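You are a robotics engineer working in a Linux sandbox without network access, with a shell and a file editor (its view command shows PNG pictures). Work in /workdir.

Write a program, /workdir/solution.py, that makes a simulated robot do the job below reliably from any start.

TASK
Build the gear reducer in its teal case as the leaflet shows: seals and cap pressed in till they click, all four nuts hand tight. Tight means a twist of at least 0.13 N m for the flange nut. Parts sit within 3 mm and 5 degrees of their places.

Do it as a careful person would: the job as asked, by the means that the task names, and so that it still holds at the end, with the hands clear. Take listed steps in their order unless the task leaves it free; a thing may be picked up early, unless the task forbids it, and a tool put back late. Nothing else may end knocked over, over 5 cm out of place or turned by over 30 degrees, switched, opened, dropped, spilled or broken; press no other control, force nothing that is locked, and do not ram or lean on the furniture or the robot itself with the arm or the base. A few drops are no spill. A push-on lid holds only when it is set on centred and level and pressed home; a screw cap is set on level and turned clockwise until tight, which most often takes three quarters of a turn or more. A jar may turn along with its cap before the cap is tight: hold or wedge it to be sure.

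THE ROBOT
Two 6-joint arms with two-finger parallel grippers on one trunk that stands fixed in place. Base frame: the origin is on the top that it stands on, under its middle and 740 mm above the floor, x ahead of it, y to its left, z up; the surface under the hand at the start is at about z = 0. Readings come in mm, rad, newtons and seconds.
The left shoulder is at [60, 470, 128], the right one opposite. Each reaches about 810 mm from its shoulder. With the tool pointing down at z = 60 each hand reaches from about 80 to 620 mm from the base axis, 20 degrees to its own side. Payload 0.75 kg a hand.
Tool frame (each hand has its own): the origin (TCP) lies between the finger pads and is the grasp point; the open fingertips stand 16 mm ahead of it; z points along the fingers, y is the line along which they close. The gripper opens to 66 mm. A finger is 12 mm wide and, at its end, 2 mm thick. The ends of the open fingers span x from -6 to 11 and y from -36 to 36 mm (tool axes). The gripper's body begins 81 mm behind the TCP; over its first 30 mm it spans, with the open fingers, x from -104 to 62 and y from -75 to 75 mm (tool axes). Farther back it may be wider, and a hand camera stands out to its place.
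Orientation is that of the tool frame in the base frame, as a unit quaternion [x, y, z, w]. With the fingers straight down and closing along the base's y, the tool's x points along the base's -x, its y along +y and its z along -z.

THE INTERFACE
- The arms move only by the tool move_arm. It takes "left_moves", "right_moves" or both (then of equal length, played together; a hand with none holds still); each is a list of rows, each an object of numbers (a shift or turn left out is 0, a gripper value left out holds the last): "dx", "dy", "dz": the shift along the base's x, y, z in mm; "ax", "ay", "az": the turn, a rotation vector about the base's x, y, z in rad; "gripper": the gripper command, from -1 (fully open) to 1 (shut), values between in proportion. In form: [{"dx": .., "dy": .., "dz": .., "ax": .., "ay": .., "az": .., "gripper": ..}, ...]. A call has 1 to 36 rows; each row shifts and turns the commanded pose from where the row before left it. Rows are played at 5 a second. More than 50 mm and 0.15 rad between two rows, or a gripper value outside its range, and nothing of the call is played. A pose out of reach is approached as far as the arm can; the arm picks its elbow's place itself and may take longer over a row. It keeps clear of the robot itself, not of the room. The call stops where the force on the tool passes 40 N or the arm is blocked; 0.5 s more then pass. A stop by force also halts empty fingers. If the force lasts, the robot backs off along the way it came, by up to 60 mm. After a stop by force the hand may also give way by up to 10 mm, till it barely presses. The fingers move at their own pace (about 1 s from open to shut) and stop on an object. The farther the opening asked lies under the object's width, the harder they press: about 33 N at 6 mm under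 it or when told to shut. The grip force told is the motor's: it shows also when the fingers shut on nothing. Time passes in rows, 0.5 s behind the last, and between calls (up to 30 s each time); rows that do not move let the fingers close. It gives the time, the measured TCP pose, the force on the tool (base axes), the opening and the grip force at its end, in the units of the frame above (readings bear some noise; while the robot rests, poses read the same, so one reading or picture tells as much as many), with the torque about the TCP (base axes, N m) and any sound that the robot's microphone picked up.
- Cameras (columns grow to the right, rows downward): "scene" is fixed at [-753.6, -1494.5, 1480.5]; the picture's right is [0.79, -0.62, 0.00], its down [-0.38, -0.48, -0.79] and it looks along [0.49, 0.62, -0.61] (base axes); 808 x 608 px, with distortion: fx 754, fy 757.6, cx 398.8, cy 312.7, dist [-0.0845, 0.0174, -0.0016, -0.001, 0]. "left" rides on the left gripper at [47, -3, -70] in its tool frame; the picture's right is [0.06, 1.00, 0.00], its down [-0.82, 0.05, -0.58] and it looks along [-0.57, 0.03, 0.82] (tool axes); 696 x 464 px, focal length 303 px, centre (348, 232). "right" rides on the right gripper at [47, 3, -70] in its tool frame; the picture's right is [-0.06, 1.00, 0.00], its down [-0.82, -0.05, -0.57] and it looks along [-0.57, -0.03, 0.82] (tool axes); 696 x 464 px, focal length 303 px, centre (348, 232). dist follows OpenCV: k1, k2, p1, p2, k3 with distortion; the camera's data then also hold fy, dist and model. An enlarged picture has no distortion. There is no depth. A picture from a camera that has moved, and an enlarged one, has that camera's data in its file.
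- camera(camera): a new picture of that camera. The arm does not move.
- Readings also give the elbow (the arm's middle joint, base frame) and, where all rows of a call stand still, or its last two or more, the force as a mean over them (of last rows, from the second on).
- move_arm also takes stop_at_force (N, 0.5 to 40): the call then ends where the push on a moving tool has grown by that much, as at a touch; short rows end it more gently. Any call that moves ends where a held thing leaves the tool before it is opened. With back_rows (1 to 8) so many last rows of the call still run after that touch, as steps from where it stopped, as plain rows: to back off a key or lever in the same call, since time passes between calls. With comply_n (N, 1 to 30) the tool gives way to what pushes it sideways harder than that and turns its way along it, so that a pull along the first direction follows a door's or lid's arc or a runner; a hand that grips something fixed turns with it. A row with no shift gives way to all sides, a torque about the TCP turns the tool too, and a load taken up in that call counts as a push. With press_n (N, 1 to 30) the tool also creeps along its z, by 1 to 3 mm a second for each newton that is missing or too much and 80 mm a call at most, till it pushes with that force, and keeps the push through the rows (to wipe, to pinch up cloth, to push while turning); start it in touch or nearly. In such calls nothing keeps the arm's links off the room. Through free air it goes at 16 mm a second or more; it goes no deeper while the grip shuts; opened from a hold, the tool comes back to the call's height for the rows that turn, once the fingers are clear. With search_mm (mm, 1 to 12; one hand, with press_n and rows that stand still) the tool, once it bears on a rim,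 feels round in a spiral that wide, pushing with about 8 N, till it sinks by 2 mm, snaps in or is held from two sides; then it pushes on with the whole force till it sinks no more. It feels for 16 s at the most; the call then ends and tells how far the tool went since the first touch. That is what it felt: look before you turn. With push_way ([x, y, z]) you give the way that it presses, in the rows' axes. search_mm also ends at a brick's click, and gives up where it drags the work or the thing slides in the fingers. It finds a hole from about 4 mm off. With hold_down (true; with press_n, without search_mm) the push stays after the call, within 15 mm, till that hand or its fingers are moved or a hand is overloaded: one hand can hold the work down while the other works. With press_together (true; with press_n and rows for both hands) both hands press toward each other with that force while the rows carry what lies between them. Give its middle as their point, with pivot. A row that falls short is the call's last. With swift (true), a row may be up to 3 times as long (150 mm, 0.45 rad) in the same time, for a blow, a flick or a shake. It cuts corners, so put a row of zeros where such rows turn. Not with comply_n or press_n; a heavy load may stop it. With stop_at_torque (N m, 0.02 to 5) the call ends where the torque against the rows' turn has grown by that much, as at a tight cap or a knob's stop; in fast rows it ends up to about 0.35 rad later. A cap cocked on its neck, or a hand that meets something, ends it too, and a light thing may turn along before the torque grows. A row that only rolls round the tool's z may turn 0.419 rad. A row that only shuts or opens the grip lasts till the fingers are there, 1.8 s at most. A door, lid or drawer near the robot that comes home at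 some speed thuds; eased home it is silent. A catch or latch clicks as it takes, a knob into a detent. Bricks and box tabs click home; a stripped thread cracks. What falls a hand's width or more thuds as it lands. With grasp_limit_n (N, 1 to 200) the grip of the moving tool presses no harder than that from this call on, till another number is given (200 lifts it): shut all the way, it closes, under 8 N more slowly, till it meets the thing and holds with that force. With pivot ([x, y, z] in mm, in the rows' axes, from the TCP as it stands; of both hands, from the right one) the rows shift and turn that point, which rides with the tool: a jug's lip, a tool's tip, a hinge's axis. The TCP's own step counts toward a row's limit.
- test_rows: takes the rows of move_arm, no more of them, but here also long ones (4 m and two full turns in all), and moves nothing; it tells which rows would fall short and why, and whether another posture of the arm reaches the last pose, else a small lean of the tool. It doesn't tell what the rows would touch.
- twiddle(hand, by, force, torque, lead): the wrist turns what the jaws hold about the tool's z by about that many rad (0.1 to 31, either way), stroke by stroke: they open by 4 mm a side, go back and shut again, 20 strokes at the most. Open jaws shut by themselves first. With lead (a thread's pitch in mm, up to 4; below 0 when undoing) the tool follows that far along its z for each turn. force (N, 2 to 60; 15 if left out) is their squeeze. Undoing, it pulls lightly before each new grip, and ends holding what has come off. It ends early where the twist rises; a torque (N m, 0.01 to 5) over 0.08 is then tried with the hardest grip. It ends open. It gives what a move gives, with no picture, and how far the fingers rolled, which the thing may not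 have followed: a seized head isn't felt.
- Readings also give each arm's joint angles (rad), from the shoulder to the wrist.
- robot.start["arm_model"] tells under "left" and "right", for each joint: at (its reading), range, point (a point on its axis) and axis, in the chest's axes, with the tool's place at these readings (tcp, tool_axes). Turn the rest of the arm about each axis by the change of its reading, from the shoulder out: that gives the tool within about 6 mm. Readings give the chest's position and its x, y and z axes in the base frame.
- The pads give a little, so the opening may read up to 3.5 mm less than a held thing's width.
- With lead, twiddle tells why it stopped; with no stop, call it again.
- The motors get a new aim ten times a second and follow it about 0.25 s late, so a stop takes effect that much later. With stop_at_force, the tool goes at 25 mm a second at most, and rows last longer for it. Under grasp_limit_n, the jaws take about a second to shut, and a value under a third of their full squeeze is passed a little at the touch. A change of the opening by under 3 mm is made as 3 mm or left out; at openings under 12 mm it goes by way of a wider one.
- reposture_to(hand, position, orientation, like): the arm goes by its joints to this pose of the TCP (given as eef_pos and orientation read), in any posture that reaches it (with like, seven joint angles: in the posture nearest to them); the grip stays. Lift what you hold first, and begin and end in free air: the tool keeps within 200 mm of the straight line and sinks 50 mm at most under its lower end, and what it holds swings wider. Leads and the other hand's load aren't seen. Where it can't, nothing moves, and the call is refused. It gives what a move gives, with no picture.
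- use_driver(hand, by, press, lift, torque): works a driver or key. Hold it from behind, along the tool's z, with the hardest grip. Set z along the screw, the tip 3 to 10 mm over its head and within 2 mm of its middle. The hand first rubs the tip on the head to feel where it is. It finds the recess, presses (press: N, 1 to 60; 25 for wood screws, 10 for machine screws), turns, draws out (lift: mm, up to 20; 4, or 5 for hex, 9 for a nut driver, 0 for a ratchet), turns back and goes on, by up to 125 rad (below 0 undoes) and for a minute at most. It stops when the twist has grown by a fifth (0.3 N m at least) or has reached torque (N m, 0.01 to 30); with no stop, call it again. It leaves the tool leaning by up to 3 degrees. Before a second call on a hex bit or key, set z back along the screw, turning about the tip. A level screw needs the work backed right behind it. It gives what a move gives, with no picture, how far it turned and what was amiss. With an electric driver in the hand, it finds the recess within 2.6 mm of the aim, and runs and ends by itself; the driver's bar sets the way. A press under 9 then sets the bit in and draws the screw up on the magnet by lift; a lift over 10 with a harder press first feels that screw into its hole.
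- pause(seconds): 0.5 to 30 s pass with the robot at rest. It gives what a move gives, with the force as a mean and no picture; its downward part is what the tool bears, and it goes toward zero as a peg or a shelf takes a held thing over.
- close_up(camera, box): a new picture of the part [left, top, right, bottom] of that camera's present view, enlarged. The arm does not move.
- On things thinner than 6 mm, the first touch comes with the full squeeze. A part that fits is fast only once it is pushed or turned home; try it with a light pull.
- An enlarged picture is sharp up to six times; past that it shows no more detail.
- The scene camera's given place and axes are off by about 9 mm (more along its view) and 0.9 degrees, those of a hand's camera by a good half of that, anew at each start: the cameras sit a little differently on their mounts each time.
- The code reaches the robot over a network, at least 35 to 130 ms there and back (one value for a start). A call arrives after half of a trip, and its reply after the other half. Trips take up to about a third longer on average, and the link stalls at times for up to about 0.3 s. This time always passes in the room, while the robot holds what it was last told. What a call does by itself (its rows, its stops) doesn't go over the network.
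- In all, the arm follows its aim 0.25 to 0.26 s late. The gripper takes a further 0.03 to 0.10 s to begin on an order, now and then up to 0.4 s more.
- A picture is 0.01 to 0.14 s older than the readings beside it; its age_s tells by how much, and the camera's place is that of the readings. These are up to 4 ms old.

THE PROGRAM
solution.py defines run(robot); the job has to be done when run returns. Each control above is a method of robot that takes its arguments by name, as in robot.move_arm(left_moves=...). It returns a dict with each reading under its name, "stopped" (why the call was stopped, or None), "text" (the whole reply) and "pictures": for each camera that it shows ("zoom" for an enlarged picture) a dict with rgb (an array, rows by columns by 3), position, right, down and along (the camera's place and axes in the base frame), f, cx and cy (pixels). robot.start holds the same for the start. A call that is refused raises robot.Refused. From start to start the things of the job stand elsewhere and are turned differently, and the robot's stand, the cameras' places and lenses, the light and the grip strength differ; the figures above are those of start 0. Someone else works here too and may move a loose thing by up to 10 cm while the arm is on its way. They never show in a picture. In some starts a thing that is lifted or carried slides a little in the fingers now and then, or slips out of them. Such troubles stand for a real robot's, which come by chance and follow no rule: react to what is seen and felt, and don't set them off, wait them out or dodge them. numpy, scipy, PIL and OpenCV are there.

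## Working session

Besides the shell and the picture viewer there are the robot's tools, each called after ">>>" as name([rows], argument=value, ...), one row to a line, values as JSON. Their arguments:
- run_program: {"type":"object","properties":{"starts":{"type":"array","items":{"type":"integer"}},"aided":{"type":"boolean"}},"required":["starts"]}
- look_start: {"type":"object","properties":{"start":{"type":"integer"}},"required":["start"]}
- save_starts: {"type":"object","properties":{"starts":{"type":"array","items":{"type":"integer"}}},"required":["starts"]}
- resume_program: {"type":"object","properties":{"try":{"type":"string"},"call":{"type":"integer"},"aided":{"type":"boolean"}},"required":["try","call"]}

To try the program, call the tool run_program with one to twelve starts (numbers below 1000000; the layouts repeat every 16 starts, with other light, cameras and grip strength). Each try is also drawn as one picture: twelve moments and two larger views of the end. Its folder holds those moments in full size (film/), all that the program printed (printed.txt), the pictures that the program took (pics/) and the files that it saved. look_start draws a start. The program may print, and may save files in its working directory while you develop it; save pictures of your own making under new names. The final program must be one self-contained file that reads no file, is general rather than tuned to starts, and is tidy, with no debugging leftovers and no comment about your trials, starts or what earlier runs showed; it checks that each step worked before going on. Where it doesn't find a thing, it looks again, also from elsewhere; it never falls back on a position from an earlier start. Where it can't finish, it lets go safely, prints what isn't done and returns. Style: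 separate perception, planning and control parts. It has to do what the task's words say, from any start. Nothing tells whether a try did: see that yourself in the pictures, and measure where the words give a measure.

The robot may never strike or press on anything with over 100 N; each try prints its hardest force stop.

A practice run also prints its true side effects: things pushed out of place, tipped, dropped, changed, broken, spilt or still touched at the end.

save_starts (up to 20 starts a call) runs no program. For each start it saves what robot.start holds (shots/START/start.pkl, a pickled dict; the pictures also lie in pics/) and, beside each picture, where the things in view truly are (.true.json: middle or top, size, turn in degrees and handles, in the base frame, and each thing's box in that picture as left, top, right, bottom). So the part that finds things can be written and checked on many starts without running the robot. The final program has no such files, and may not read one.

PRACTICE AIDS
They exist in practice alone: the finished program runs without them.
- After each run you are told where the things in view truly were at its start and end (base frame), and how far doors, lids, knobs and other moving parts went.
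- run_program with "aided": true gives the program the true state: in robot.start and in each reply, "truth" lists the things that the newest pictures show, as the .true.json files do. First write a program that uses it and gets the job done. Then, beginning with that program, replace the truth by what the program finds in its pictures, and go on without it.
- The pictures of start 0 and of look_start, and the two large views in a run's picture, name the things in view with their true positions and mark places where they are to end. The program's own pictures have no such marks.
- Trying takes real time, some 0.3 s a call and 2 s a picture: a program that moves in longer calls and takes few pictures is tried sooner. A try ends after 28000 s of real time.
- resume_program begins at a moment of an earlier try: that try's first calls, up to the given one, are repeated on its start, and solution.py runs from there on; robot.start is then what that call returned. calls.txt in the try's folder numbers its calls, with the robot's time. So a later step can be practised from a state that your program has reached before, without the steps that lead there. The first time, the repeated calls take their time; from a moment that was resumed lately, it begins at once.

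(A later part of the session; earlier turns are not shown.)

```bash
cd /workdir; cat src/h_plan.py src/c_arm.py; cat dev/t_plan.py
```

```text
# ======================================================================================
# PLANNING: tool poses and reach
# ======================================================================================

SIDES = {"left": 1, "right": -1}


def tool_axes(facing, lean=0.0):
    """A tool that points down, its camera looking towards 'facing' and its tip leaning that way."""
    return turn(facing * Z) @ turn(-lean * Y) @ TOOL_DOWN


def elbow_room(arm, tool):
    """How far an elbow may still swing out to the left, where the wall is."""
    q = arm.solve(tool)
    elbow = arm.shoulder[1] + arm.upper * np.sin(q[1] + arm.crook) * np.sin(q[0])
    return abs(arm.shoulder[1]) + 30 - elbow


def reachable(arm, tool, spare=20.0):
    """Whether an arm takes a pose with length to spare, inside its ranges, clear of its shoulder and with its elbow in."""
    if arm.stretch(tool) < spare:
        return False
    q = arm.solve(tool)
    in_range = (q > arm.low + 0.15).all() and (q < arm.high - 0.15).all() and abs(q[3]) < 1.2 and q[4] > 0.25
    body = carry(tool, [0, 0, -95]) - arm.shoulder
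    apart = body[2] > 85 or length(body[:2]) > arm.keep_out + (0 if abs(q[5]) < 0.2 else 34)
    return in_range and apart and elbow_room(arm, tool) > 0


def within_reach(arm, tool, spare=14.0, point=(0, 0, 0)):
    """A tool swung about one of its points as far as the arm's reach and its elbow ask."""
    axis = np.cross(radial(heading(tool[:3, 3] - arm.shoulder)), Z)
    for _ in range(90):
        way = 1 if arm.stretch(tool) < spare else -1 if elbow_room(arm, tool) < -5 else 0
        if not way:
            break
        tool = turned_about(tool, carry(tool, point), way * rad(0.5) * axis)
    return tool


def viewpoint(hand, target, distance, swing=0.0, lean=0.0):
    """A tool pose from which the camera sees a target clear of the fingers."""
    mount = hand.calibration.mount(hand.camera)
    local = mount[:3, 3] + distance * np.array([-np.sin(rad(17)), 0, np.cos(rad(17))])
    outward = heading(target - hand.arm.shoulder)
    axes = tool_axes(outward + swing, lean)
    for _ in range(30):
        if hand.arm.stretch(pose(target - axes @ local, axes)) >= 20:
            break
        axes = turn(rad(2) * np.cross(radial(outward), Z)) @ axes
    return pose(target - axes @ local, axes)


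# ======================================================================================
# PLANNING: grasps
# ======================================================================================

LEANS = rad([0] + [side * lean for lean in (4, 8, 12, 16, 20, 24, 28, 32, 36, 40, 45, 50) for side in (1, -1)])
STEEP_LEANS = rad([side * lean for lean in range(55, 116, 5) for side in (1, -1)])
ROLLS = rad([0, 5, -5, 10, -10, 15, -15])
FACINGS = rad(np.arange(0, 360, 10))
AMPLE = 8 * np.log(12)          # the merit of a pose with room all round
AWKWARD = 15.0                  # the merit of a move below which a way round by the table is looked for
RELAY_TOLL, ROLL_TOLL = 6.0, 20.0


def box_points(low, high, pitch):
    grids = np.meshgrid(*(np.linspace(a, b, int((b - a) / pitch) + 2) for a, b in zip(low, high)))
    points = np.stack(grids, -1).reshape(-1, 3)
    return points[((points == low) | (points == high)).any(1)]


def finger_points():
    """Points on a finger, with y counted from its pad."""
    layers = []
    for z in np.r_[TIP:-30:-4, -35:-73:-6]:
        low, high, back = (np.interp(-z, [-TIP, 20, 45, 56], edge)
                           for edge in ([-2.5, -16, -25, -19], [8.5, 17, 26, 19], [2, 22, 27, 27]))
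        layers.append(box_points((low, 0, z), (high, back, z), 6 if z > -30 else 9))
    return np.unique(np.vstack(layers), axis=0)


FINGER_POINTS = finger_points()
BODY_POINTS = np.vstack([box_points((-19, -76, -97), (19, 76, -73), 8), box_points((-34, -70, -97), (26, 70, -88), 10),
                         box_points((20, -13, -95), (62, 13, -68), 8), box_points((-112, -23, -130), (-45, 23, -88), 9),
                         box_points((-45, -32, -230), (25, 32, -100), 25)])


@cache
def hand_points(opening):
    return np.vstack([(FINGER_POINTS + opening / 2 * Y) * (1, side, 1) for side in (1, -1)] + [BODY_POINTS])


def grasp_pose(grip, facing, lean, roll=0.0):
    """The tool's pose in the frame of the part that it grips. A roll puts one pad higher than the other."""
    axes, depth = turn(roll * radial(facing)) @ tool_axes(facing, lean), (grip.high - grip.low) / 2
    corner = depth * np.cos(lean) + 5.5 * abs(np.sin(lean))
    middle = np.r_[grip.centre, grip.low + max(depth, corner - 1)] + grip.aside * radial(facing + np.pi / 2)
    return pose(middle - axes @ [PAD, 0, TIP - depth], axes)


@dataclass
class Seat:
    """Where a part is to go."""
    pose: np.ndarray
    rims: tuple = ()            # the heights above it at which the part may catch on its way down
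    release: float = 0.0        # the fingers get no farther than this above it
    keyed: bool = False         # whether the part's turn about its axis matters
    hosts: tuple = ()           # things that the fingertips may touch
    twists: tuple = (0.0,)      # turns to try where it catches
    by_eye: bool = False        # whether the part is centred by eye and let fall, not felt in

    @property
    def entry(self):
        return max(self.rims + (self.release,))


@dataclass
class Hold:
    """How a hand takes a part to a seat: the tool's facing in the part's frame at the pick and at the seat."""
    item: Item
    seat: Seat
    side: str
    grip: Grip
    slant: tuple                # the tool's lean and roll on the part
    taken: float
    set_down: float
    merit: float

    @property
    def grasp(self):
        return grasp_pose(self.grip, self.taken, *self.slant)


def lean_toll(lean):
    return 10 * abs(lean) + 6 * lean ** 2


def rate_tool(arm, tool, rise, points, clearance):
    """The merit of working at a tool pose that is reached from so far above."""
    if not (reachable(arm, tool, 9) and reachable(arm, raised(tool, rise), 5)):
        return -np.inf
    points = carry(tool, points)
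    room = clearance(points)
    if room < 1.0 or points[:, 2].min() < -1.0:
        return -np.inf
    return (8 * np.log(room) - 0.003 * max(0.0, 50 - arm.stretch(tool)) ** 2 - 0.8 * arm.solve(tool)[5] ** 2
            - lean_toll(np.pi - lean_of(tool)))


def best_of(holds):
    return max(filter(None, holds), key=lambda hold: hold.merit, default=None)


class MovePlanner:
    """Finds ways to move one part."""

    def __init__(self, bench, arms, item):
        self.bench, self.arms, self.item = bench, arms, item
        self.clearance, self.rated = bench.clearance([item]), {}

    def _facings(self, grip):
        if not self.item.upright:
            return heading(self.item.pose[2, :3]) + rad([half + roll for half in (0, 180) for roll in range(-32, 33, 8)])
        return np.array(grip.facings) if grip.facings else FACINGS

    def _slants(self, grip, rolls):
        """The leans and rolls at which a grip can be used, the least awkward first, each with its toll."""
        if self.item.upright:
            slants = [(2 * lean_toll(np.hypot(lean, roll)) + ROLL_TOLL * abs(roll), (lean, roll)) for lean in LEANS for roll in rolls]
            return sorted(slants)
        fingers = hand_points(grip.width + 3)
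        return [(0.0, (lean, 0.0)) for lean in np.r_[LEANS, STEEP_LEANS]
                if self.item.part.distance(carry(grasp_pose(grip, 0, lean), fingers)).min() > 0.3]

    def _picks(self, side, grip, slant):
        """The merit of picking the part up, for each facing."""
        if (side, grip, slant) not in self.rated:
            arm, fingers = self.arms[side], hand_points(grip.width + 2 * grip.room)
            strain = 0.015 * self.item.part.heavy * max(0.0, length((self.item.place - arm.shoulder)[:2]) - 590) ** 2
            self.rated[side, grip, slant] = np.array([
                rate_tool(arm, self.item.pose @ grasp_pose(grip, facing, *slant), 25, fingers, self.clearance) - strain
                for facing in self._facings(grip)])
        return self.rated[side, grip, slant]

    def direct(self, seat, rolls=(0.0,)):
        """The best way for one hand to take the part to a seat, or None."""
        clearance, best = self.bench.clearance([self.item, *seat.hosts]), None
        for grip in self.item.grips:
            fingers, takes = hand_points(grip.width + 3), self._facings(grip)
            sets = takes if seat.keyed else FACINGS
            for toll, slant in self._slants(grip, rolls):
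                for side, arm in self.arms.items():
                    bar = -np.inf if best is None else best.merit + grip.toll
                    if 2 * AMPLE - toll <= bar or self._picks(side, grip, slant).max() + AMPLE <= bar:
                        continue
                    picked = self._picks(side, grip, slant) - ROLL_TOLL * abs(slant[1])
                    placed = np.array([rate_tool(arm, raised(seat.pose, seat.release) @ grasp_pose(grip, facing, *slant),
                                                 seat.entry - seat.release + 10, fingers, clearance) for facing in sets])
                    take, put = ((picked + placed).argmax(),) * 2 if seat.keyed else (picked.argmax(), placed.argmax())
                    if picked[take] + placed[put] > bar:
                        best = Hold(self.item, seat, side, grip, slant, takes[take], sets[put], picked[take] + placed[put] - grip.toll)
        return best

    def _rests(self, keyed):
        """Poses on bare table between the arms. A shaft that has fallen over is laid down as it lay, only turned."""
        item, spots = self.item, []
        between = np.array([250.0, 0.5 * item.place[1], 0])
        for place in sorted(self.bench.free_spots(item), key=lambda place: length(place - between)):
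            if all(length(place - spot) > 55 for spot in spots) and len(spots) < 16:
                spots.append(place)
                for spin in rad(np.arange(0, 360, 45) if keyed else [0]):
                    rest = pose(place, turn(spin * Z))
                    yield rest if item.upright else rest @ shifted(item.pose, -item.middle * (1, 1, 0))

    def by_relay(self, seat):
        """The best way to put the part on a spot of the table from which it can be taken to a seat, or None."""
        keyed, holds = seat.keyed or not self.item.upright, []
        for rest in self._rests(keyed):
            hold = self.direct(Seat(rest, release=-1.0, keyed=keyed), (0.0,) if keyed else ROLLS)
            onward = hold and MovePlanner(self.bench, self.arms, Item(self.item.part, rest)).direct(seat)
            if onward:
                hold.merit += onward.merit - 2 * AMPLE - RELAY_TOLL
                holds.append(hold)
            if len(holds) >= (8 if keyed else 3):
                break
        return best_of(holds)


def plan_move(bench, arms, items, seat):
    """The next move that brings one of some like parts to a seat or nearer to it, or None."""
    planners = [MovePlanner(bench, arms, item) for item in items]
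    best = best_of(planner.direct(seat) for planner in planners)
    if best is None or best.merit < AWKWARD:
        best = best_of([best] + [planner.by_relay(seat) for planner in planners])
    return best


def plan_press(bench, arms, item, spans, avoid=None):
    """A hand, its pose and its opening for pressing on a part's top with both fingertips, or None.

    The fingers keep away from the closing line of the pose 'avoid' where they can.
    """
    clearance, best, best_merit = bench.clearance([item]), None, -np.inf
    for span in spans:
        points, grip = hand_points(span), Grip(span, item.part.height, item.part.height)
        for lean in LEANS[abs(LEANS) < 0.45]:
            if best_merit > AMPLE - 4 * lean_toll(lean):
                break
            for side, arm in arms.items():
                for facing in FACINGS:
                    tool = item.pose @ grasp_pose(grip, facing, lean)
                    merit = rate_tool(arm, tool, 20, points, clearance) - 3 * lean_toll(lean)
                    merit -= 0 if avoid is None else 6 * abs(avoid[:3, 1] @ tool[:3, 1])
                    if merit > best_merit:
                        best, best_merit = (side, tool, span), merit
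    return best


def plan_strokes(arms, foot):
    """The hand, its lean and the half angle of its strokes for turning a nut that stands at this point, or None."""
    for lean, half in rad([(0, 120), (0, 90)] + [(lean, 60) for lean in range(0, 14, 2)] + [(lean, 30) for lean in range(0, 32, 2)]):
        for side, arm in sorted(arms.items(), key=lambda entry: length(foot - entry[1].shoulder)):
            facings = heading(foot - arm.shoulder) + np.array([-half, 0, half + 0.2])
            if all(reachable(arm, pose(foot) @ grasp_pose(NUT.grips[0], facing, lean), 10) for facing in facings):
                return side, lean, half
    return None

# ======================================================================================
# GEOMETRY: the arm
# ======================================================================================

JOINTS = [0, 1, 3, 4, 5, 6]


class Kinematics:
    """An arm's joints: waist, shoulder, elbow, forearm roll, wrist pitch and wrist roll."""

    def __init__(self, model, chest):
        points, angles = np.array(model["point"]) + chest, model["at"]
        self.shoulder, elbow, wrist = points[1], points[3], points[5]
        upper = elbow - self.shoulder
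        self.upper, self.fore, self.hand = length(upper), length(wrist - elbow), length(model["tcp"] + chest - wrist)
        self.crook = np.arctan2(upper @ radial(heading(wrist - self.shoulder)), upper[2]) - angles[1]
        self.low, self.high = np.array(model["range"])[JOINTS].T
        self.keep_out = 168.0       # how far the hand's body is kept from the arm's own foot

    def chain(self, q):
        """The tool's pose, each joint's axis and a point on each axis."""
        waist = turn(q[0] * Z)
        forearm = waist @ turn((q[1] + q[2]) * Y)
        rolled = forearm @ turn(q[3] * Z)
        tool = rolled @ turn(q[4] * Y) @ turn(q[5] * Z)
        elbow = self.shoulder + self.upper * waist @ [np.sin(q[1] + self.crook), 0, np.cos(q[1] + self.crook)]
        wrist = elbow + self.fore * forearm[:, 2]
        axes = np.array([Z, waist[:, 1], waist[:, 1], forearm[:, 2], rolled[:, 1], tool[:, 2]])
        points = np.array([self.shoulder, self.shoulder, elbow, wrist, wrist, wrist])
        return pose(wrist + self.hand * tool[:, 2], tool), axes, points

    def tool(self, q):
        return self.chain(q)[0]

    def jacobian(self, q):
        tool, axes, points = self.chain(q)
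        return np.c_[np.cross(axes, tool[:3, 3] - points), axes].T

    def with_joints_held(self, q, held_at, held, point):
        """Joint angles that put a point of the tool where q puts it, while some joints stay behind."""
        slopes = np.diag([1, 1, 1, 25, 25, 25]) @ moved_origin(self.tool(q)[:3, :3] @ point) @ self.jacobian(q)
        step = np.where(held, held_at - q, 0)
        if not held.all():
            step[~held] = np.linalg.lstsq(slopes[:, ~held], -slopes @ step, rcond=None)[0]
        return q + step

    def stretch(self, tool):
        """How much of the arm's length a pose leaves unused."""
        return self.upper + self.fore - length(tool[:3, 3] - self.hand * tool[:3, 2] - self.shoulder)

    def solve(self, tool):
        """Joint angles for a pose, elbow up. A pose too far away gives the arm at full stretch."""
        way = tool[:3, 3] - self.hand * tool[:3, 2] - self.shoulder
        span = min(length(way), self.upper + self.fore - 0.01)
        slope = np.arctan2(np.hypot(way[0], way[1]), way[2])
        upper = slope - np.arccos((span ** 2 + self.upper ** 2 - self.fore ** 2) / (2 * span * self.upper))
        fore = slope + np.arccos((span ** 2 + self.fore ** 2 - self.upper ** 2) / (2 * span * self.fore))
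        rest = (turn(heading(way) * Z) @ turn(fore * Y)).T @ tool[:3, :3]
        return np.array([heading(way), upper - self.crook, fore - upper + self.crook, heading(rest[:, 2]),
                         np.arccos(np.clip(rest[2, 2], -1, 1)), np.arctan2(rest[2, 1], -rest[2, 0])])
exec(open('/workdir/dev/lib.py').read())
PARTS = {v.name: v for v in list(globals().values()) if isinstance(v, Part)}
arms=load_cal('010_start0').arms
for s in sys.argv[1:]:
    D=pickle.load(open(f'/workdir/dev/bench_{s}.pkl','rb'))
    B=Bench(D['case'],[Item(PARTS[n],F) for n,F in D['fx']]); B.loose=[Item(PARTS[n],F) for n,F in D['loose']]; B.bare_spots=D['bare']
    print('==',s,B.case.place[:2].round()); out=[]
    for st in STEPS:
        frame=B.case.pose@st.seat.pose
        if st.part is WHEEL: frame[:3,:3]=turn(np.random.rand()*6.28*Z)
        seat=replace(st.seat,pose=frame,hosts=tuple(i for i in B.fitted if i.part in st.seat.hosts))
        items=[i for i in B.loose if i.part is st.part]
        for k in range(3):
            t=time.time(); h=plan_move(B,arms,items,seat); t=time.time()-t
            if h is None: out.append("!!NONE "+st.name+" %.0fs"%t); it=items[0] if items else Item(st.part,frame); B.loose+=[it]*(not items); break
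            it=h.item
            tag='%s:%s%s l%d m%d'%(st.part.name[:9],h.side[0],'' if h.seat is seat else ' RELAY%s->%s'%(it.place[:2].round(),h.seat.pose[:2,3].round()),round(np.degrees(h.slant[0])),h.merit)+(' r%d'%np.degrees(h.slant[1]) if h.slant[1] else '')+(' toll%d'%h.grip.toll if h.grip.toll else '')+(' %.0fs'%t if t>3 else '')
            if h.seat is not seat or abs(h.slant[0])>.4 or h.merit<20 or t>12: out.append(tag)
            if h.seat is seat: break
            it.pose=spun(h.seat.pose,h.set_down-h.taken); items=[it]
        B.loose.remove(it); it.pose=frame; B.fitted.append(it)
        if st.spans:
            p=plan_press(B,arms,it,st.spans)
            if p is None: out.append('!!NOPRESS '+st.name)
            elif np.pi-lean_of(p[1])>.2: out.append('press %s lean %d'%(st.name,np.degrees(np.pi-lean_of(p[1]))))
        if st.part is NUT and 0:
            p=plan_strokes(arms,it.place+7.5*Z); out.append('strokes %s'%(None if p is None else (p[0][0],round(np.degrees(p[1])),round(np.degrees(p[2]))),))
    print('; '.join(out),flush=True)
```

```bash
cd /workdir; (timeout 500 python dev/t_plan.py 16 17 18 19 20 21 > /tmp/p1.txt 2>&1 &) ; timeout 500 python dev/t_plan.py 22 23 24 26 27 28 > /tmp/p2.txt 2>&1; sleep 5; cat /tmp/p1.txt /tmp/p2.txt
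```

```text
== 16 [407. -12.]
small bea:l l0 m28 toll6 18s; sleeve:l l24 m21 4s; nut:r l24 m19
== 17 [417. -15.]
small bea:l l0 m27 toll6 21s; wheel:l l28 m16
== 18 [363. -12.]
small bea:r l0 m25 toll6 15s; sleeve:l RELAY[475.  47.]->[210.  40.] l4 m15 r5 12s; nut:r RELAY[ 472. -105.]->[180. -50.] l4 m16 7s
== 19 [409. -11.]
small bea:l l0 m24 toll6 16s; layshaft:r l45 m23; small bea:r RELAY[516.   4.]->[240.  10.] l28 m0 toll6 32s
== 20 [417. -10.]
small bea:l l0 m27 toll6 17s; hollow sh:l l24 m26; wheel:l l28 m20; sleeve:l RELAY[517.  37.]->[240.  10.] l12 m5 r-10 toll6 24s; nut:r RELAY[535. -41.]->[240. -20.] l16 m-13 r5 toll7 15s
== 22 [366.  -7.]
input pin:r RELAY[ 532. -261.]->[  54. -207.] l95 m-12 38s; input pin:r l55 m12 44s; gasket:l l12 m18
== 23 [408. -10.]
small bea:r l12 m18 toll6 15s; wheel:l l24 m21; sleeve:l RELAY[517.  59.]->[240.  10.] l-4 m12 r10 19s
== 24 [411. -10.]
wheel:l l24 m23; small bea:r RELAY[ 515. -147.]->[210. -80.] l0 m24 10s; nut:r l24 m19
== 26 [359.  39.]
small bea:l l0 m28 toll6 16s; small bea:r l24 m28; nut:r l0 m32 13s
== 27 [406. -10.]
small bea:l l0 m28 toll6 21s; !!NONE hollow shaft 0s; wheel:l l24 m22; nut:r RELAY[518. -34.]->[240. -20.] l16 m-20 r10 toll7 24s
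== 28 [414. -12.]
wheel:l l28 m18; nut:r l24 m18
```

```bash
cd /workdir; cat src/d_zparts.py src/d_shapes.py
```

```text
# ======================================================================================
# GEOMETRY: the parts
# ======================================================================================


class Prism:
    """An upright piece of a thing, between the heights low and high."""

    def distance(self, points, footed=False):
        """Signed distance from the piece. A footed piece reaches down to the table."""
        along = points[..., 2] - self.high
        return from_block(self.across(points), along if footed else np.maximum(along, self.low - points[..., 2]))

    def corners(self):
        return np.vstack([self.border() + z * Z for z in (self.low, self.high)])


@dataclass
class Tube(Prism):
    """A round piece. A drawn tube's flanks belong to the part's outline."""
    inner: float
    outer: float
    low: float
    high: float
    centre: tuple = (0.0, 0.0)
    drawn: bool = True

    def across(self, points):
        radius = np.hypot(points[..., 0] - self.centre[0], points[..., 1] - self.centre[1])
        return np.maximum(radius - self.outer, self.inner - radius if self.inner else -np.inf)

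    def border(self):
        return arc(self.outer, 0, ANY, 24, self.centre).points


class Hexagon(Tube):
    """A piece with six flats, one of them across the x axis."""

    def across(self, points):
        flats = (points @ radial(np.arange(6) * np.pi / 3).T).max(-1)
        return np.maximum(flats - self.outer, self.inner - np.hypot(points[..., 0], points[..., 1]))


@dataclass
class Block(Prism):
    half: tuple
    low: float
    high: float
    centre: tuple = (0.0, 0.0)
    drawn = False

    def across(self, points):
        return from_block(*np.moveaxis(abs(points[..., :2] - self.centre) - self.half, -1, 0))

    def border(self):
        return np.c_[np.array([[1, 1], [-1, 1], [-1, -1], [1, -1]]) * self.half + self.centre, np.zeros(4)]


class Wedge(Block):
    """A block whose top slopes down to the table on the side of -x."""

    def distance(self, points, footed=False):
        run = points[..., 0] - self.centre[0] + self.half[0]
        slope = np.arctan2(self.high, 2 * self.half[0])
        return np.maximum(super().distance(points, footed), (points[..., 2] - 3) * np.cos(slope) - run * np.sin(slope))


@dataclass
class Wall(Prism):
    """A piece that follows the case's wall."""
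    low: float
    high: float
    drawn = False

    def across(self, points):
        return np.maximum(OUTSIDE.distance(points), -INSIDE.distance(points))

    def border(self):
        return OUTSIDE.outline(0, ANY, 8).points


@dataclass(frozen=True)
class Grip:
    """Where the pads close on a part: between two heights, on something of this width."""
    width: float
    low: float
    high: float
    aside: float = 0.0          # how far the pads' middle lies off the centre, along their line
    centre: tuple = (0.0, 0.0)
    facings: tuple = ()         # in the part's frame; any will do if none is given
    room: float = 7.0           # the gap on each side before the fingers close
    ease: float = 7.0           # the gap on each side after they have let go
    toll: float = 0.0           # how much less it is liked than the usual grip


@dataclass(eq=False)
class Part:
    """A kind of thing. Its frame lies in its underside, on its axis."""
    name: str
    pieces: list
    edges: list = ()
    grips: list = ()
    swatches: list = ()         # (colour, points) as seen from above
    fold: int = 0               # how often its outline repeats in a turn; 0 if it is round
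    tumbles: tuple = ()         # the angles at which it lies when it has fallen over
    side_grips: list = ()       # further grips for when it has fallen over
    heavy: bool = False         # whether an arm at long reach can hardly lift it
    matt: bool = False          # whether its sides look darker than its top
    reaches: tuple = (1.5, 1.0, 0.8, 0.6, 0.5)      # how far its edges are looked for, round by round
    plain: float = 0.45         # the share of its edges that shows in a close view when it is there

    def __post_init__(self):
        self.hull = np.vstack([piece.corners() for piece in self.pieces])
        self.height = float(self.hull[:, 2].max())
        self.radius = float(np.hypot(*self.hull[:, :2].T).max())

    def distance(self, points, footed=False):
        return np.min([piece.distance(points, footed) for piece in self.pieces], axis=0)

    def resting(self, tilt, spin):
        """The part's pose on the table, with its top fallen by this tilt towards this direction."""
        axes = turn(spin * Z) @ turn(tilt * Y)
        return pose(-(self.hull @ axes[2]).min() * Z, axes)

    def __call__(self, eye):
        """The part's edges that an eye can see."""
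        sides = [flanks(tube.outer, tube.low + 1, tube.high - 1, eye, ANY, int(tube.high - tube.low) // 2, tube.centre)
                 for tube in self.pieces if tube.drawn and tube.high - tube.low > 5]
        edges = Outline.join(self.edges)
        outline = Outline.join([edges.shaded(eye) if self.matt else edges] + sides)
        return outline[in_sight(outline.points, eye, lambda points: self.distance(points) < -0.4)]


def ring(radius, z, centre=(0, 0)):
    return arc(radius, z, ANY, 12, centre).points


def grid(xs, ys, z):
    return np.array([[x, y, z] for x in xs for y in ys], float)


def teeth(count, root, tip, z):
    """The tooth flanks on a gear's face, with a gap on the x axis."""
    pieces = []
    for angle in (np.arange(count) + 0.5) * 2 * np.pi / count:
        for side in (1, -1):
            pieces.append(segment([root + 0.8, 1.6 * side, z], [tip - 0.5, 0.7 * side, z], side * Y, ANY, 2)
                          .placed(pose(axes=turn(angle * Z))))
    return Outline.join(pieces)


def hexagon(across, z):
    sides = [segment([across / 2, -across * 0.25, z], [across / 2, across * 0.25, z], X, ANY, 6)]
    return Outline.join([sides[0].placed(pose(axes=turn(k * np.pi / 3 * Z))) for k in range(6)])


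def wall_grips(bore, outer, height):
    """Grips on a ring with one finger in its bore, where it must not jam by going deep or by opening."""
    chord, depth = np.sqrt(bore ** 2 - 6 ** 2), min(5.0, bore / 2)
    return [Grip(outer - chord, height - depth, height, side * (outer + chord) / 2,
                 room=min(7.0, chord - 0.8), ease=min(7.0, chord - 2.6), toll=6) for side in (1, -1)]


def bearing(name, bore, inner_ring, outer_ring, outer, height):
    return Part(name, [Tube(bore, outer, 0, height, drawn=False)],
                [arc(inner_ring, height - 1.3, REDDER), arc(outer_ring, height - 1.3, LESS_RED, 60),
                 arc(outer, height - 1.3, ANY, 30), arc(bore, height - 1.3, ANY, 20)],
                [Grip(2 * outer, height - 6, height)] + wall_grips(bore, outer, height),
                [("red", ring((inner_ring + outer_ring) / 2, height)), ("not red", ring(bore - 3, height)),
                 ("table", ring(outer + 9, 0))])


def seal(name, bore, outer):
    return Part(name, [Tube(bore, outer, 0, 8)],
                [arc(outer, 7, ANY, 60), arc(outer, 0.8, ANY, 60), arc(bore, 7, ANY, 30), arc(bore, 0.8, ANY, 30)],
                [Grip(2 * outer, 3, 8)] + wall_grips(bore, outer, 8),
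                [("black", ring(outer - 5, 8)), ("not black", ring(bore - 5, 4)), ("table", ring(outer + 7, 0))])


SMALL_BEARING = bearing("small bearing", 7.55, 10.1, 15.05, 17.5, 11)
LARGE_BEARING = bearing("large bearing", 12.55, 15.25, 20.65, 23.5, 12)
SMALL_SEAL, LARGE_SEAL = seal("small seal", 7.65, 19), seal("large seal", 12.65, 25)

CAP = Part("cap", [Tube(0, 19, 0, 8)], [arc(19, 7, ANY, 60), arc(19, 0.6, LESS_YELLOW, 60)], [Grip(38, 3, 8)],
           [("yellow", ring(14, 8)), ("not rough", ring(5, 8)), ("table", ring(26, 0))])

SLEEVE = Part("sleeve", [Tube(12.7, 16.1, 0, 16.5, drawn=False)],
              [arc(16.1, 15.7, ANY, 60), arc(12.7, 15.7, ANY, 50), arc(16.1, 0.5, ANY, 30)],
              [Grip(32.2, 6, 16.5)] + wall_grips(12.7, 16.1, 16.5),
              [("rough", ring(14.5, 14)), ("dim", ring(7, 8)), ("not rough", ring(2, 8)), ("table", ring(26, 0))],
              plain=0.55)

NUT = Part("nut", [Tube(5.3, 10.6, 0, 2.3), Hexagon(5.3, 8.5, 2.3, 12, drawn=False)],
           [hexagon(15.8, 12), hexagon(17, 11.25), hexagon(17, 2.6)]
           + [arc(radius, z, ANY, 30) for radius, z in ((5.93, 12), (5.32, 11.3), (5.32, 0.3), (10.5, 2.1), (10.8, 0.3))],
           [Grip(17, 4.5, 12, facings=tuple(np.pi / 6 + np.arange(6) * np.pi / 3), room=6),
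            Grip(18, 4, 12, room=5, toll=7)],
           [("grey", ring(7, 12)), ("rough", ring(5, 12)), ("dim", ring(1.5, 12)), ("table", ring(19, 0))],
           fold=6, reaches=(0.7, 0.5, 0.35, 0.3, 0.3), plain=0.58)

KEY = Outline.join([segment([14.5, -2.2, 33], [14.5, 2.2, 33], X, ANY, 8)]
                   + [segment([12.5, 2.65 * side, 33], [14.2, 2.65 * side, 33], side * Y, ANY, 8) for side in (1, -1)]
                   + [segment([14.55, 2.65 * side, 18], [14.55, 2.65 * side, 31], side * Y, ANY, 8) for side in (1, -1)])
HOLLOW_SHAFT = Part("hollow shaft", [Tube(8, 12.25, 14, 88), Tube(8, 15.5, 11.5, 14), Tube(8, 12.25, 0, 11.5)],
                    [arc(7.85, 86.8, BRIGHTER, 40), arc(12.25, 86.7, ANY, 50), arc(15.5, 13.4, ANY, 50), arc(12.25, 1, ANY, 30)],
                    [Grip(24.5, 68, 88)],
                    [("rough", ring(9, 88)), ("grey", ring(10, 88)), ("dim", ring(3, 88)), ("not table", ring(5, 70)), ("not table", ring(14, 12))],
                    tumbles=(rad(92.5),), side_grips=[Grip(24.5, 74, 84), Grip(24.5, 42, 52)])

PINION = Part("input pinion",
              [Tube(0, 7.25, 57.5, 104), Tube(0, 10, 48, 57.5), Tube(0, 11.5, 30, 48, drawn=False),
               Tube(0, 10, 10.5, 30), Tube(0, 7.25, 0, 10.5), Tube(14.5, 15.8, 30, 48)],
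              [arc(7.25, 103.2, ANY, 30), arc(10, 56.7, ANY, 30), arc(10, 48, ANY, 20), arc(10, 11.2, ANY, 20),
               arc(7.25, 1, ANY, 20), teeth(14, 11.5, 16, 48)],
              [Grip(14.5, 82, 104)],
              [("grey", ring(3, 104)), ("not grey", ring(22, 104)), ("rough", ring(13, 48)), ("grey", ring(12, 48)),
               ("not rough", ring(27, 42))],
              fold=14, tumbles=(rad(98),),
              side_grips=[Grip(14.5, 90, 98), Grip(14.5, 62, 72), Grip(31, 34, 44, toll=2), Grip(20, 14, 24, toll=4)])

LAYSHAFT = Part("layshaft",
                [Tube(0, 7.25, 57.5, 68), Tube(0, 10, 46, 57.5), Tube(0, 33, 34, 46, drawn=False), Tube(0, 15, 13, 34),
                 Tube(0, 10, 10.5, 13), Tube(0, 7.25, 0, 10.5), Tube(35, 35.8, 34, 46)],
                [arc(7.25, 66.8, ANY, 24), arc(9.7, 57.4, ANY, 24), arc(27, 45.7, BRIGHTER, 60), arc(13, 45.7, ANY, 30),
                 arc(7.25, 1, ANY, 20), teeth(34, 31.3, 35.8, 45.7)],
                [Grip(20, 47.5, 57.5)],
                [("grey", ring(21, 46)), ("rough", ring(34, 44)), ("table", ring(50, 30))], fold=34, tumbles=(rad(50),),
                side_grips=[Grip(14.5, 59.5, 68, toll=6)], heavy=True)

KEYWAY = Outline.join([segment([16.2, -3.3, 26], [16.2, 3.3, 26], X, ANY, 10)]
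                      + [segment([13, 3.9 * side, 26], [15.8, 3.9 * side, 26], side * Y, ANY, 6) for side in (1, -1)])
WHEEL = Part("wheel", [Tube(12.6, 19.2, 0, 26, drawn=False), Tube(12.6, 45.5, 0, 9, drawn=False), Tube(36.2, 45.5, 0, 12)],
             [arc(13.1, 26, ANY, 40, span=(0.4, 2 * np.pi - 0.4)), arc(18.9, 26, ANY, 50), arc(36.2, 12, ANY, 80),
              arc(41.1, 12, ANY, 44, span=(-np.pi / 44, 87 * np.pi / 44)), teeth(44, 40.7, 45, 12)],
             [Grip(38.4, 14.5, 26)],
             [("bronze", ring(29, 12)), ("rough", ring(43, 12)), ("dim", ring(5, 20)), ("table", ring(56, 0))],
             fold=44, heavy=True)


def between_ears(oval, z):
    outline = oval.outline(z, ANY)
    return outline[from_studs(outline.points) > 17]


# For each boss of the cover: its place and the radii of its opening, its mouth and its outside.
BOSSES = [(-57.75, 17.0, 25.55, 28.45), (0.0, 11.5, 19.15, 22.85), (47.7, 11.5, 19.15, 22.85)]
EAR_TOP, BOSS_TOP = 16.0, 23.0
COVER_SIDE = between_ears(Oval(-57.6, 58.05, 47.55, 44.2), 6.3)
COVER = Part("cover",
             [Tube(mouth, outer, 6, BOSS_TOP, (0, y), drawn=False) for y, _, mouth, outer in BOSSES]
             + [Tube(5.5, 10.9, 0, EAR_TOP, tuple(stud), drawn=False) for stud in STUDS]
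             + [Tube(opening, radius, 0, 6, (0, y), drawn=False) for (y, opening, _, _), radius in zip(BOSSES, (57.5, 50, 44))],
             [arc(mouth, BOSS_TOP, DARKER, 36, (0, y)).as_hole() for y, _, mouth, _ in BOSSES]
             + [arc(outer, BOSS_TOP, DARKER, 36, (0, y)) for y, _, _, outer in BOSSES]
             + [arc(5.43, EAR_TOP, ANY, 20, stud).as_hole() for stud in STUDS]
             + [arc(10.85, EAR_TOP, ANY, 24, stud) for stud in STUDS] + [COVER_SIDE],
             [Grip(45.6, 9, 23, facings=(np.pi / 2, -np.pi / 2), room=6)],
             [("teal", OUTSIDE.grown(-6).outline(4, ANY, 4).points), ("not teal", COVER_SIDE.points[::6] * (1.15, 1.07, 0)),
              ("teal", np.vstack([ring(8, 14, stud)[::2] for stud in STUDS]))], fold=1, matt=True)

GASKET = Part("gasket",
              [Tube(5.6, 11.3, 0, 2, tuple(stud)) for stud in STUDS] + [Wall(0, 2)],
              [between_ears(Oval(-57.1, 58.25, 47.73, 44.4), 2), Oval(-57.66, 50.72, 48.4, 36.6).outline(2, ANY).as_hole()]
              + [arc(5.42, 2, ANY, 24, stud).as_hole() for stud in STUDS]
              + [arc(11.48, 2, ANY, 16, stud, np.pi * (stud[0] < 0) + np.array([-1.3, 1.3])) for stud in STUDS],
              [Grip(7.5, low, 2, centre=(side * 46.9, 4.0), toll=toll,
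                    facings=(side * OUTSIDE.taper + np.pi / 2, side * OUTSIDE.taper - np.pi / 2))
               for low, toll in ((-3, 0), (0.1, 20)) for side in (1, -1)],
              [("green", OUTSIDE.grown(-3.3).outline(2, ANY, 6).points + 5 * Z), ("not green", ring(25, 7)),
               ("green", np.vstack([ring(8, 7, stud)[::2] for stud in STUDS]))], fold=1, matt=True)

CASE = Part("case",
            [Block((83.4, 121.15), 0, PLATE_TOP, (0, -13.15)), Wall(0, RIM)]
            + [Tube(0, 11.1, 0, RIM, tuple(stud), drawn=False) for stud in STUDS]
            + [Tube(0, 4.9, RIM, STUD_TOP, tuple(stud)) for stud in STUDS],
            [arc(radius, FLOOR, REDDER, 36, (0, y)) for y, radius in POCKETS.items()] + [rim_outline()])
MAST = Part("mast", [Tube(0, 55, 0, 40), Tube(0, 35, 0, 600)])
PEDESTAL = Part("arm's foot", [Tube(0, 108, 0, 22), Tube(0, 65, 0, 170)])
RACK_FLOOR = 4.0
RACK = Part("rack", [Block((27, 103), 0, 14)], fold=2,
            swatches=[("pale", grid((-18, 18), range(-90, 91, 20), 12)), ("not pale", grid((-34, 34), range(-90, 91, 20), 12)),
                      ("not pale", grid((-15, 0, 15), (-112, 112), 12))])
TRAY = Part("tray", [Block((80, 78), 0, 3, (0, -13))] + [Block((80, 4), 0, 10, (0, y)) for y in (-85, -11, 59)])
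LEAFLET = Part("leaflet", [Wedge((58, 213), 0, 275, (57, 0))], fold=1,
               swatches=[("pale", grid((4,), range(-200, 201, 25), 6)), ("not table", grid((20, 40), range(-200, 201, 50), 30)),
                         ("table", grid((-8,), range(-200, 201, 25), 0)), ("table", grid((0, 12), (-226, 226), 0))])


@dataclass(eq=False)
class Item:
    """A thing and where it is."""
    part: Part
    pose: np.ndarray

    @property
    def place(self):
        return self.pose[:3, 3]

    @property
    def middle(self):
        return carry(self.pose, self.part.height / 2 * Z)

    @property
    def grips(self):
        return self.part.grips if self.upright else [*self.part.grips, *self.part.side_grips]

    @property
    def hull(self):
        return carry(self.pose, self.part.hull)

    @property
    def footprint(self):
        return cv2.convexHull(self.hull[:, :2].astype(np.float32))

    @property
    def upright(self):
        return lean_of(self.pose) < rad(20)

    def distance(self, points, footed=False):
        return self.part.distance(carry(inverse(self.pose), points), footed and self.upright)

    def outline(self, eye):
        return self.part(carry(inverse(self.pose), eye)).placed(self.pose)


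class Bench:
    """Everything on the table."""

    def __init__(self, case, fixtures):
        self.case, self.fixtures, self.loose, self.fitted = Item(CASE, case), fixtures, [], []
        self.bare_spots = []        # (place, radius) of patches of bare table

    def things(self, ignore=()):
        return [item for item in [self.case] + self.fixtures + self.fitted + self.loose if item not in ignore]

    def fitted_one(self, part):
        return next((item for item in self.fitted if item.part is part), None)

    def on_case(self, item):
        return item.place[2] > PLATE_TOP + 4 and self.case.part.pieces[0].across(carry(inverse(self.case.pose), item.place)) < 0

    def grounds(self, part, frame):
        """The heights of what a part may rest on at this place."""
        if part is GASKET:
            return TRAY.height, 0.0
        in_rack = any(item.part is RACK and item.distance(frame[:3, 3], footed=True) < -8 for item in self.fixtures)
        return (RACK_FLOOR if in_rack and part.tumbles and lean_of(frame) < rad(20) else 0.0,)

    def has_room_for(self, item):
        """Whether a part's place is not taken by something else."""
        bearers = (TRAY,) if item.part is GASKET else (RACK,) if item.place[2] > 0 and item.upright else ()
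        own = item.footprint
        others = [other.footprint for other in self.things([item]) if other.part not in bearers]
        return all(cv2.intersectConvexConvex(own, other)[0] < 0.3 * min(cv2.contourArea(own), cv2.contourArea(other))
                   for other in others)

    def free_spots(self, item):
        """Places on the table with room around them for a part."""
        radius = np.linalg.norm((item.hull - item.middle)[:, :2], axis=1).max()
        clearance = self.clearance([item], radius + 22)
        return [place for place, bare in self.bare_spots if bare > radius and clearance(place[None]) >= radius + 22]

    def clearance(self, ignore=(), enough=12.0):
        """A function that tells how near points come to anything on their way down from above."""
        boxes = [(item, item.hull[:, :2].min(0) - enough, item.hull.max(0) + enough) for item in self.things(ignore)]

        def nearest(points):
            least, low, high = enough, points.min(0), points.max(0)
            for item, start, end in boxes:
                if (high[:2] > start).all() and (low < end).all():
                    near = points[(points[:, :2] > start).all(1) & (points < end).all(1)]
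                    least = min(least, item.distance(near, footed=True).min(initial=enough))
            return least
        return nearest

    def covers(self, points, eye, ignore=()):
        """Whether the case or its parts stand between points and an eye."""
        items = [item for item in [self.case] + self.fitted if item not in ignore]

        def solid(probes):
            inside = np.zeros(probes.shape[:-1], bool)
            for item in items:
                near = ((probes > item.hull.min(0)) & (probes < item.hull.max(0))).all(-1)
                inside[near] |= item.distance(probes[near]) < -0.4
            return inside
        return ~in_sight(points, eye, solid)

    def uncovered(self, item):
        """The shape of a fitted part without the edges that the rest of the assembly covers."""
        def shape(eye):
            outline = item.part(eye)
            return outline[~self.covers(carry(item.pose, outline.points), carry(item.pose, eye), ignore=[item])]
        return shape

    def assembly(self, eye):
        """The edges of the case and its parts that an eye sees, as a shape in the case's frame."""
        into_case = inverse(self.case.pose)
        outline = Outline.join([item.outline(eye) for item in [self.case] + self.fitted])
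        closed = RIM + 3.5 if self.fitted_one(COVER) else RIM + 0.5 if self.fitted_one(GASKET) else 0
        outline = Outline.join([outline[outline.points[:, 2] > closed],
                                plate_outline(carry(into_case, eye)).placed(self.case.pose)])
        outline = outline[~self.covers(outline.points, eye)].placed(into_case)
        return lambda _eye: outline

# ======================================================================================
# GEOMETRY: the case and the hand
# ======================================================================================

# The case's frame lies on the table under the layshaft, with y towards the input shaft.
OUTPUT, LAY, INPUT = -58.0, 0.0, 48.0
PLATE_TOP, FLOOR, RIM, STUD_TOP = 8.07, 23.87, 67.2, 103.0
PLATE = np.array([[-83.4, -134.3, 0], [83.4, -134.3, 0], [83.4, 108, 0], [-83.4, 108, 0]])
INSIDE, OUTSIDE = Oval(-57.73, 51.36, 47.77, 37.08), Oval(-57.73, 57.72, 47.77, 44.4)
STUDS = np.array([[-63.65, -57.6], [63.65, -57.6], [-50.85, 43.95], [50.85, 43.95]])
POCKETS = {OUTPUT: 24.37, LAY: 18.12, INPUT: 18.12}


def from_studs(points):
    return np.linalg.norm(points[..., None, :2] - STUDS, axis=-1).min(-1)


def in_case_wall(points):
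    studs = from_studs(points)
    wall = (INSIDE.distance(points) > 0) & (OUTSIDE.distance(points) < 0) | (studs < 11)
    return wall & (points[..., 2] < RIM - 0.5) | (studs < 5) & (points[..., 2] < STUD_TOP)


def plate_outline(eye):
    pieces = []
    for start, end in zip(PLATE, np.roll(PLATE, -1, 0)):
        outward, count = np.cross(unit(end - start), Z), int(length(end - start) / 6)
        foot = segment(start, end, outward, BRIGHTER, count // 2)
        pieces += [segment(start + PLATE_TOP * Z, end + PLATE_TOP * Z, outward, WARMER, count), foot[foot.faces(eye, 0.25)]]
    return Outline.join(pieces)


def rim_outline():
    outside = OUTSIDE.outline(RIM, LESS_RED)
    pieces = [INSIDE.outline(RIM, REDDER), outside[from_studs(outside.points) > 18]]
    for stud in STUDS:
        outward = 0 if stud[0] > 0 else np.pi
        pieces.append(arc(11.12, RIM, LESS_RED, 8, stud, (outward - 1.4, outward + 1.4)))
    return Outline.join(pieces)


def empty_case(eye):
    pockets = [arc(radius, FLOOR, REDDER, 36, (0, y)) for y, radius in POCKETS.items()]
    outline = Outline.join(pockets + [rim_outline(), plate_outline(eye)])
    return outline[in_sight(outline.points, eye, in_case_wall)]


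# A finger in the tool's frame, with y counted from its pad: the corners of its tip and of its root.
TIP, PAD = 16.0, 3.0
FINGER = np.array([[8.3, 0, TIP], [-1.7, 0, TIP], [8.3, 1.57, TIP], [-15.7, 3.94, -20], [13.6, 22.3, -20]])


def finger_outline(opening):
    pieces = []
    for side in (1, -1):
        near, far, back, far_root, near_root = (FINGER + opening / 2 * Y) * (1, side, 1)
        pieces += [segment(near, far, -side * Y, BRIGHTER, 14),
                   segment(far + 0.05 * (far_root - far), far_root, -side * Y, BRIGHTER, 20),
                   segment(back + 0.03 * (near_root - back), back + 0.6 * (near_root - back), X + Z, BRIGHTER, 20),
                   segment(near + 0.5 * side * Y, near + 1.3 * side * Y, X + Z, BRIGHTER, 3)]
    return Outline.join(pieces)


def finger_hulls(opening):
    """Corners of the two fingers as far back as the camera sees them."""
    corners = np.vstack([FINGER, [[-1.7, 1.6, TIP], [11, 0, -45], [17, 40, -50], [-24, 4, -45], [-26, 42, -50]]])
    return [(corners + opening / 2 * Y) * (1, side, 1) for side in (1, -1)]
```

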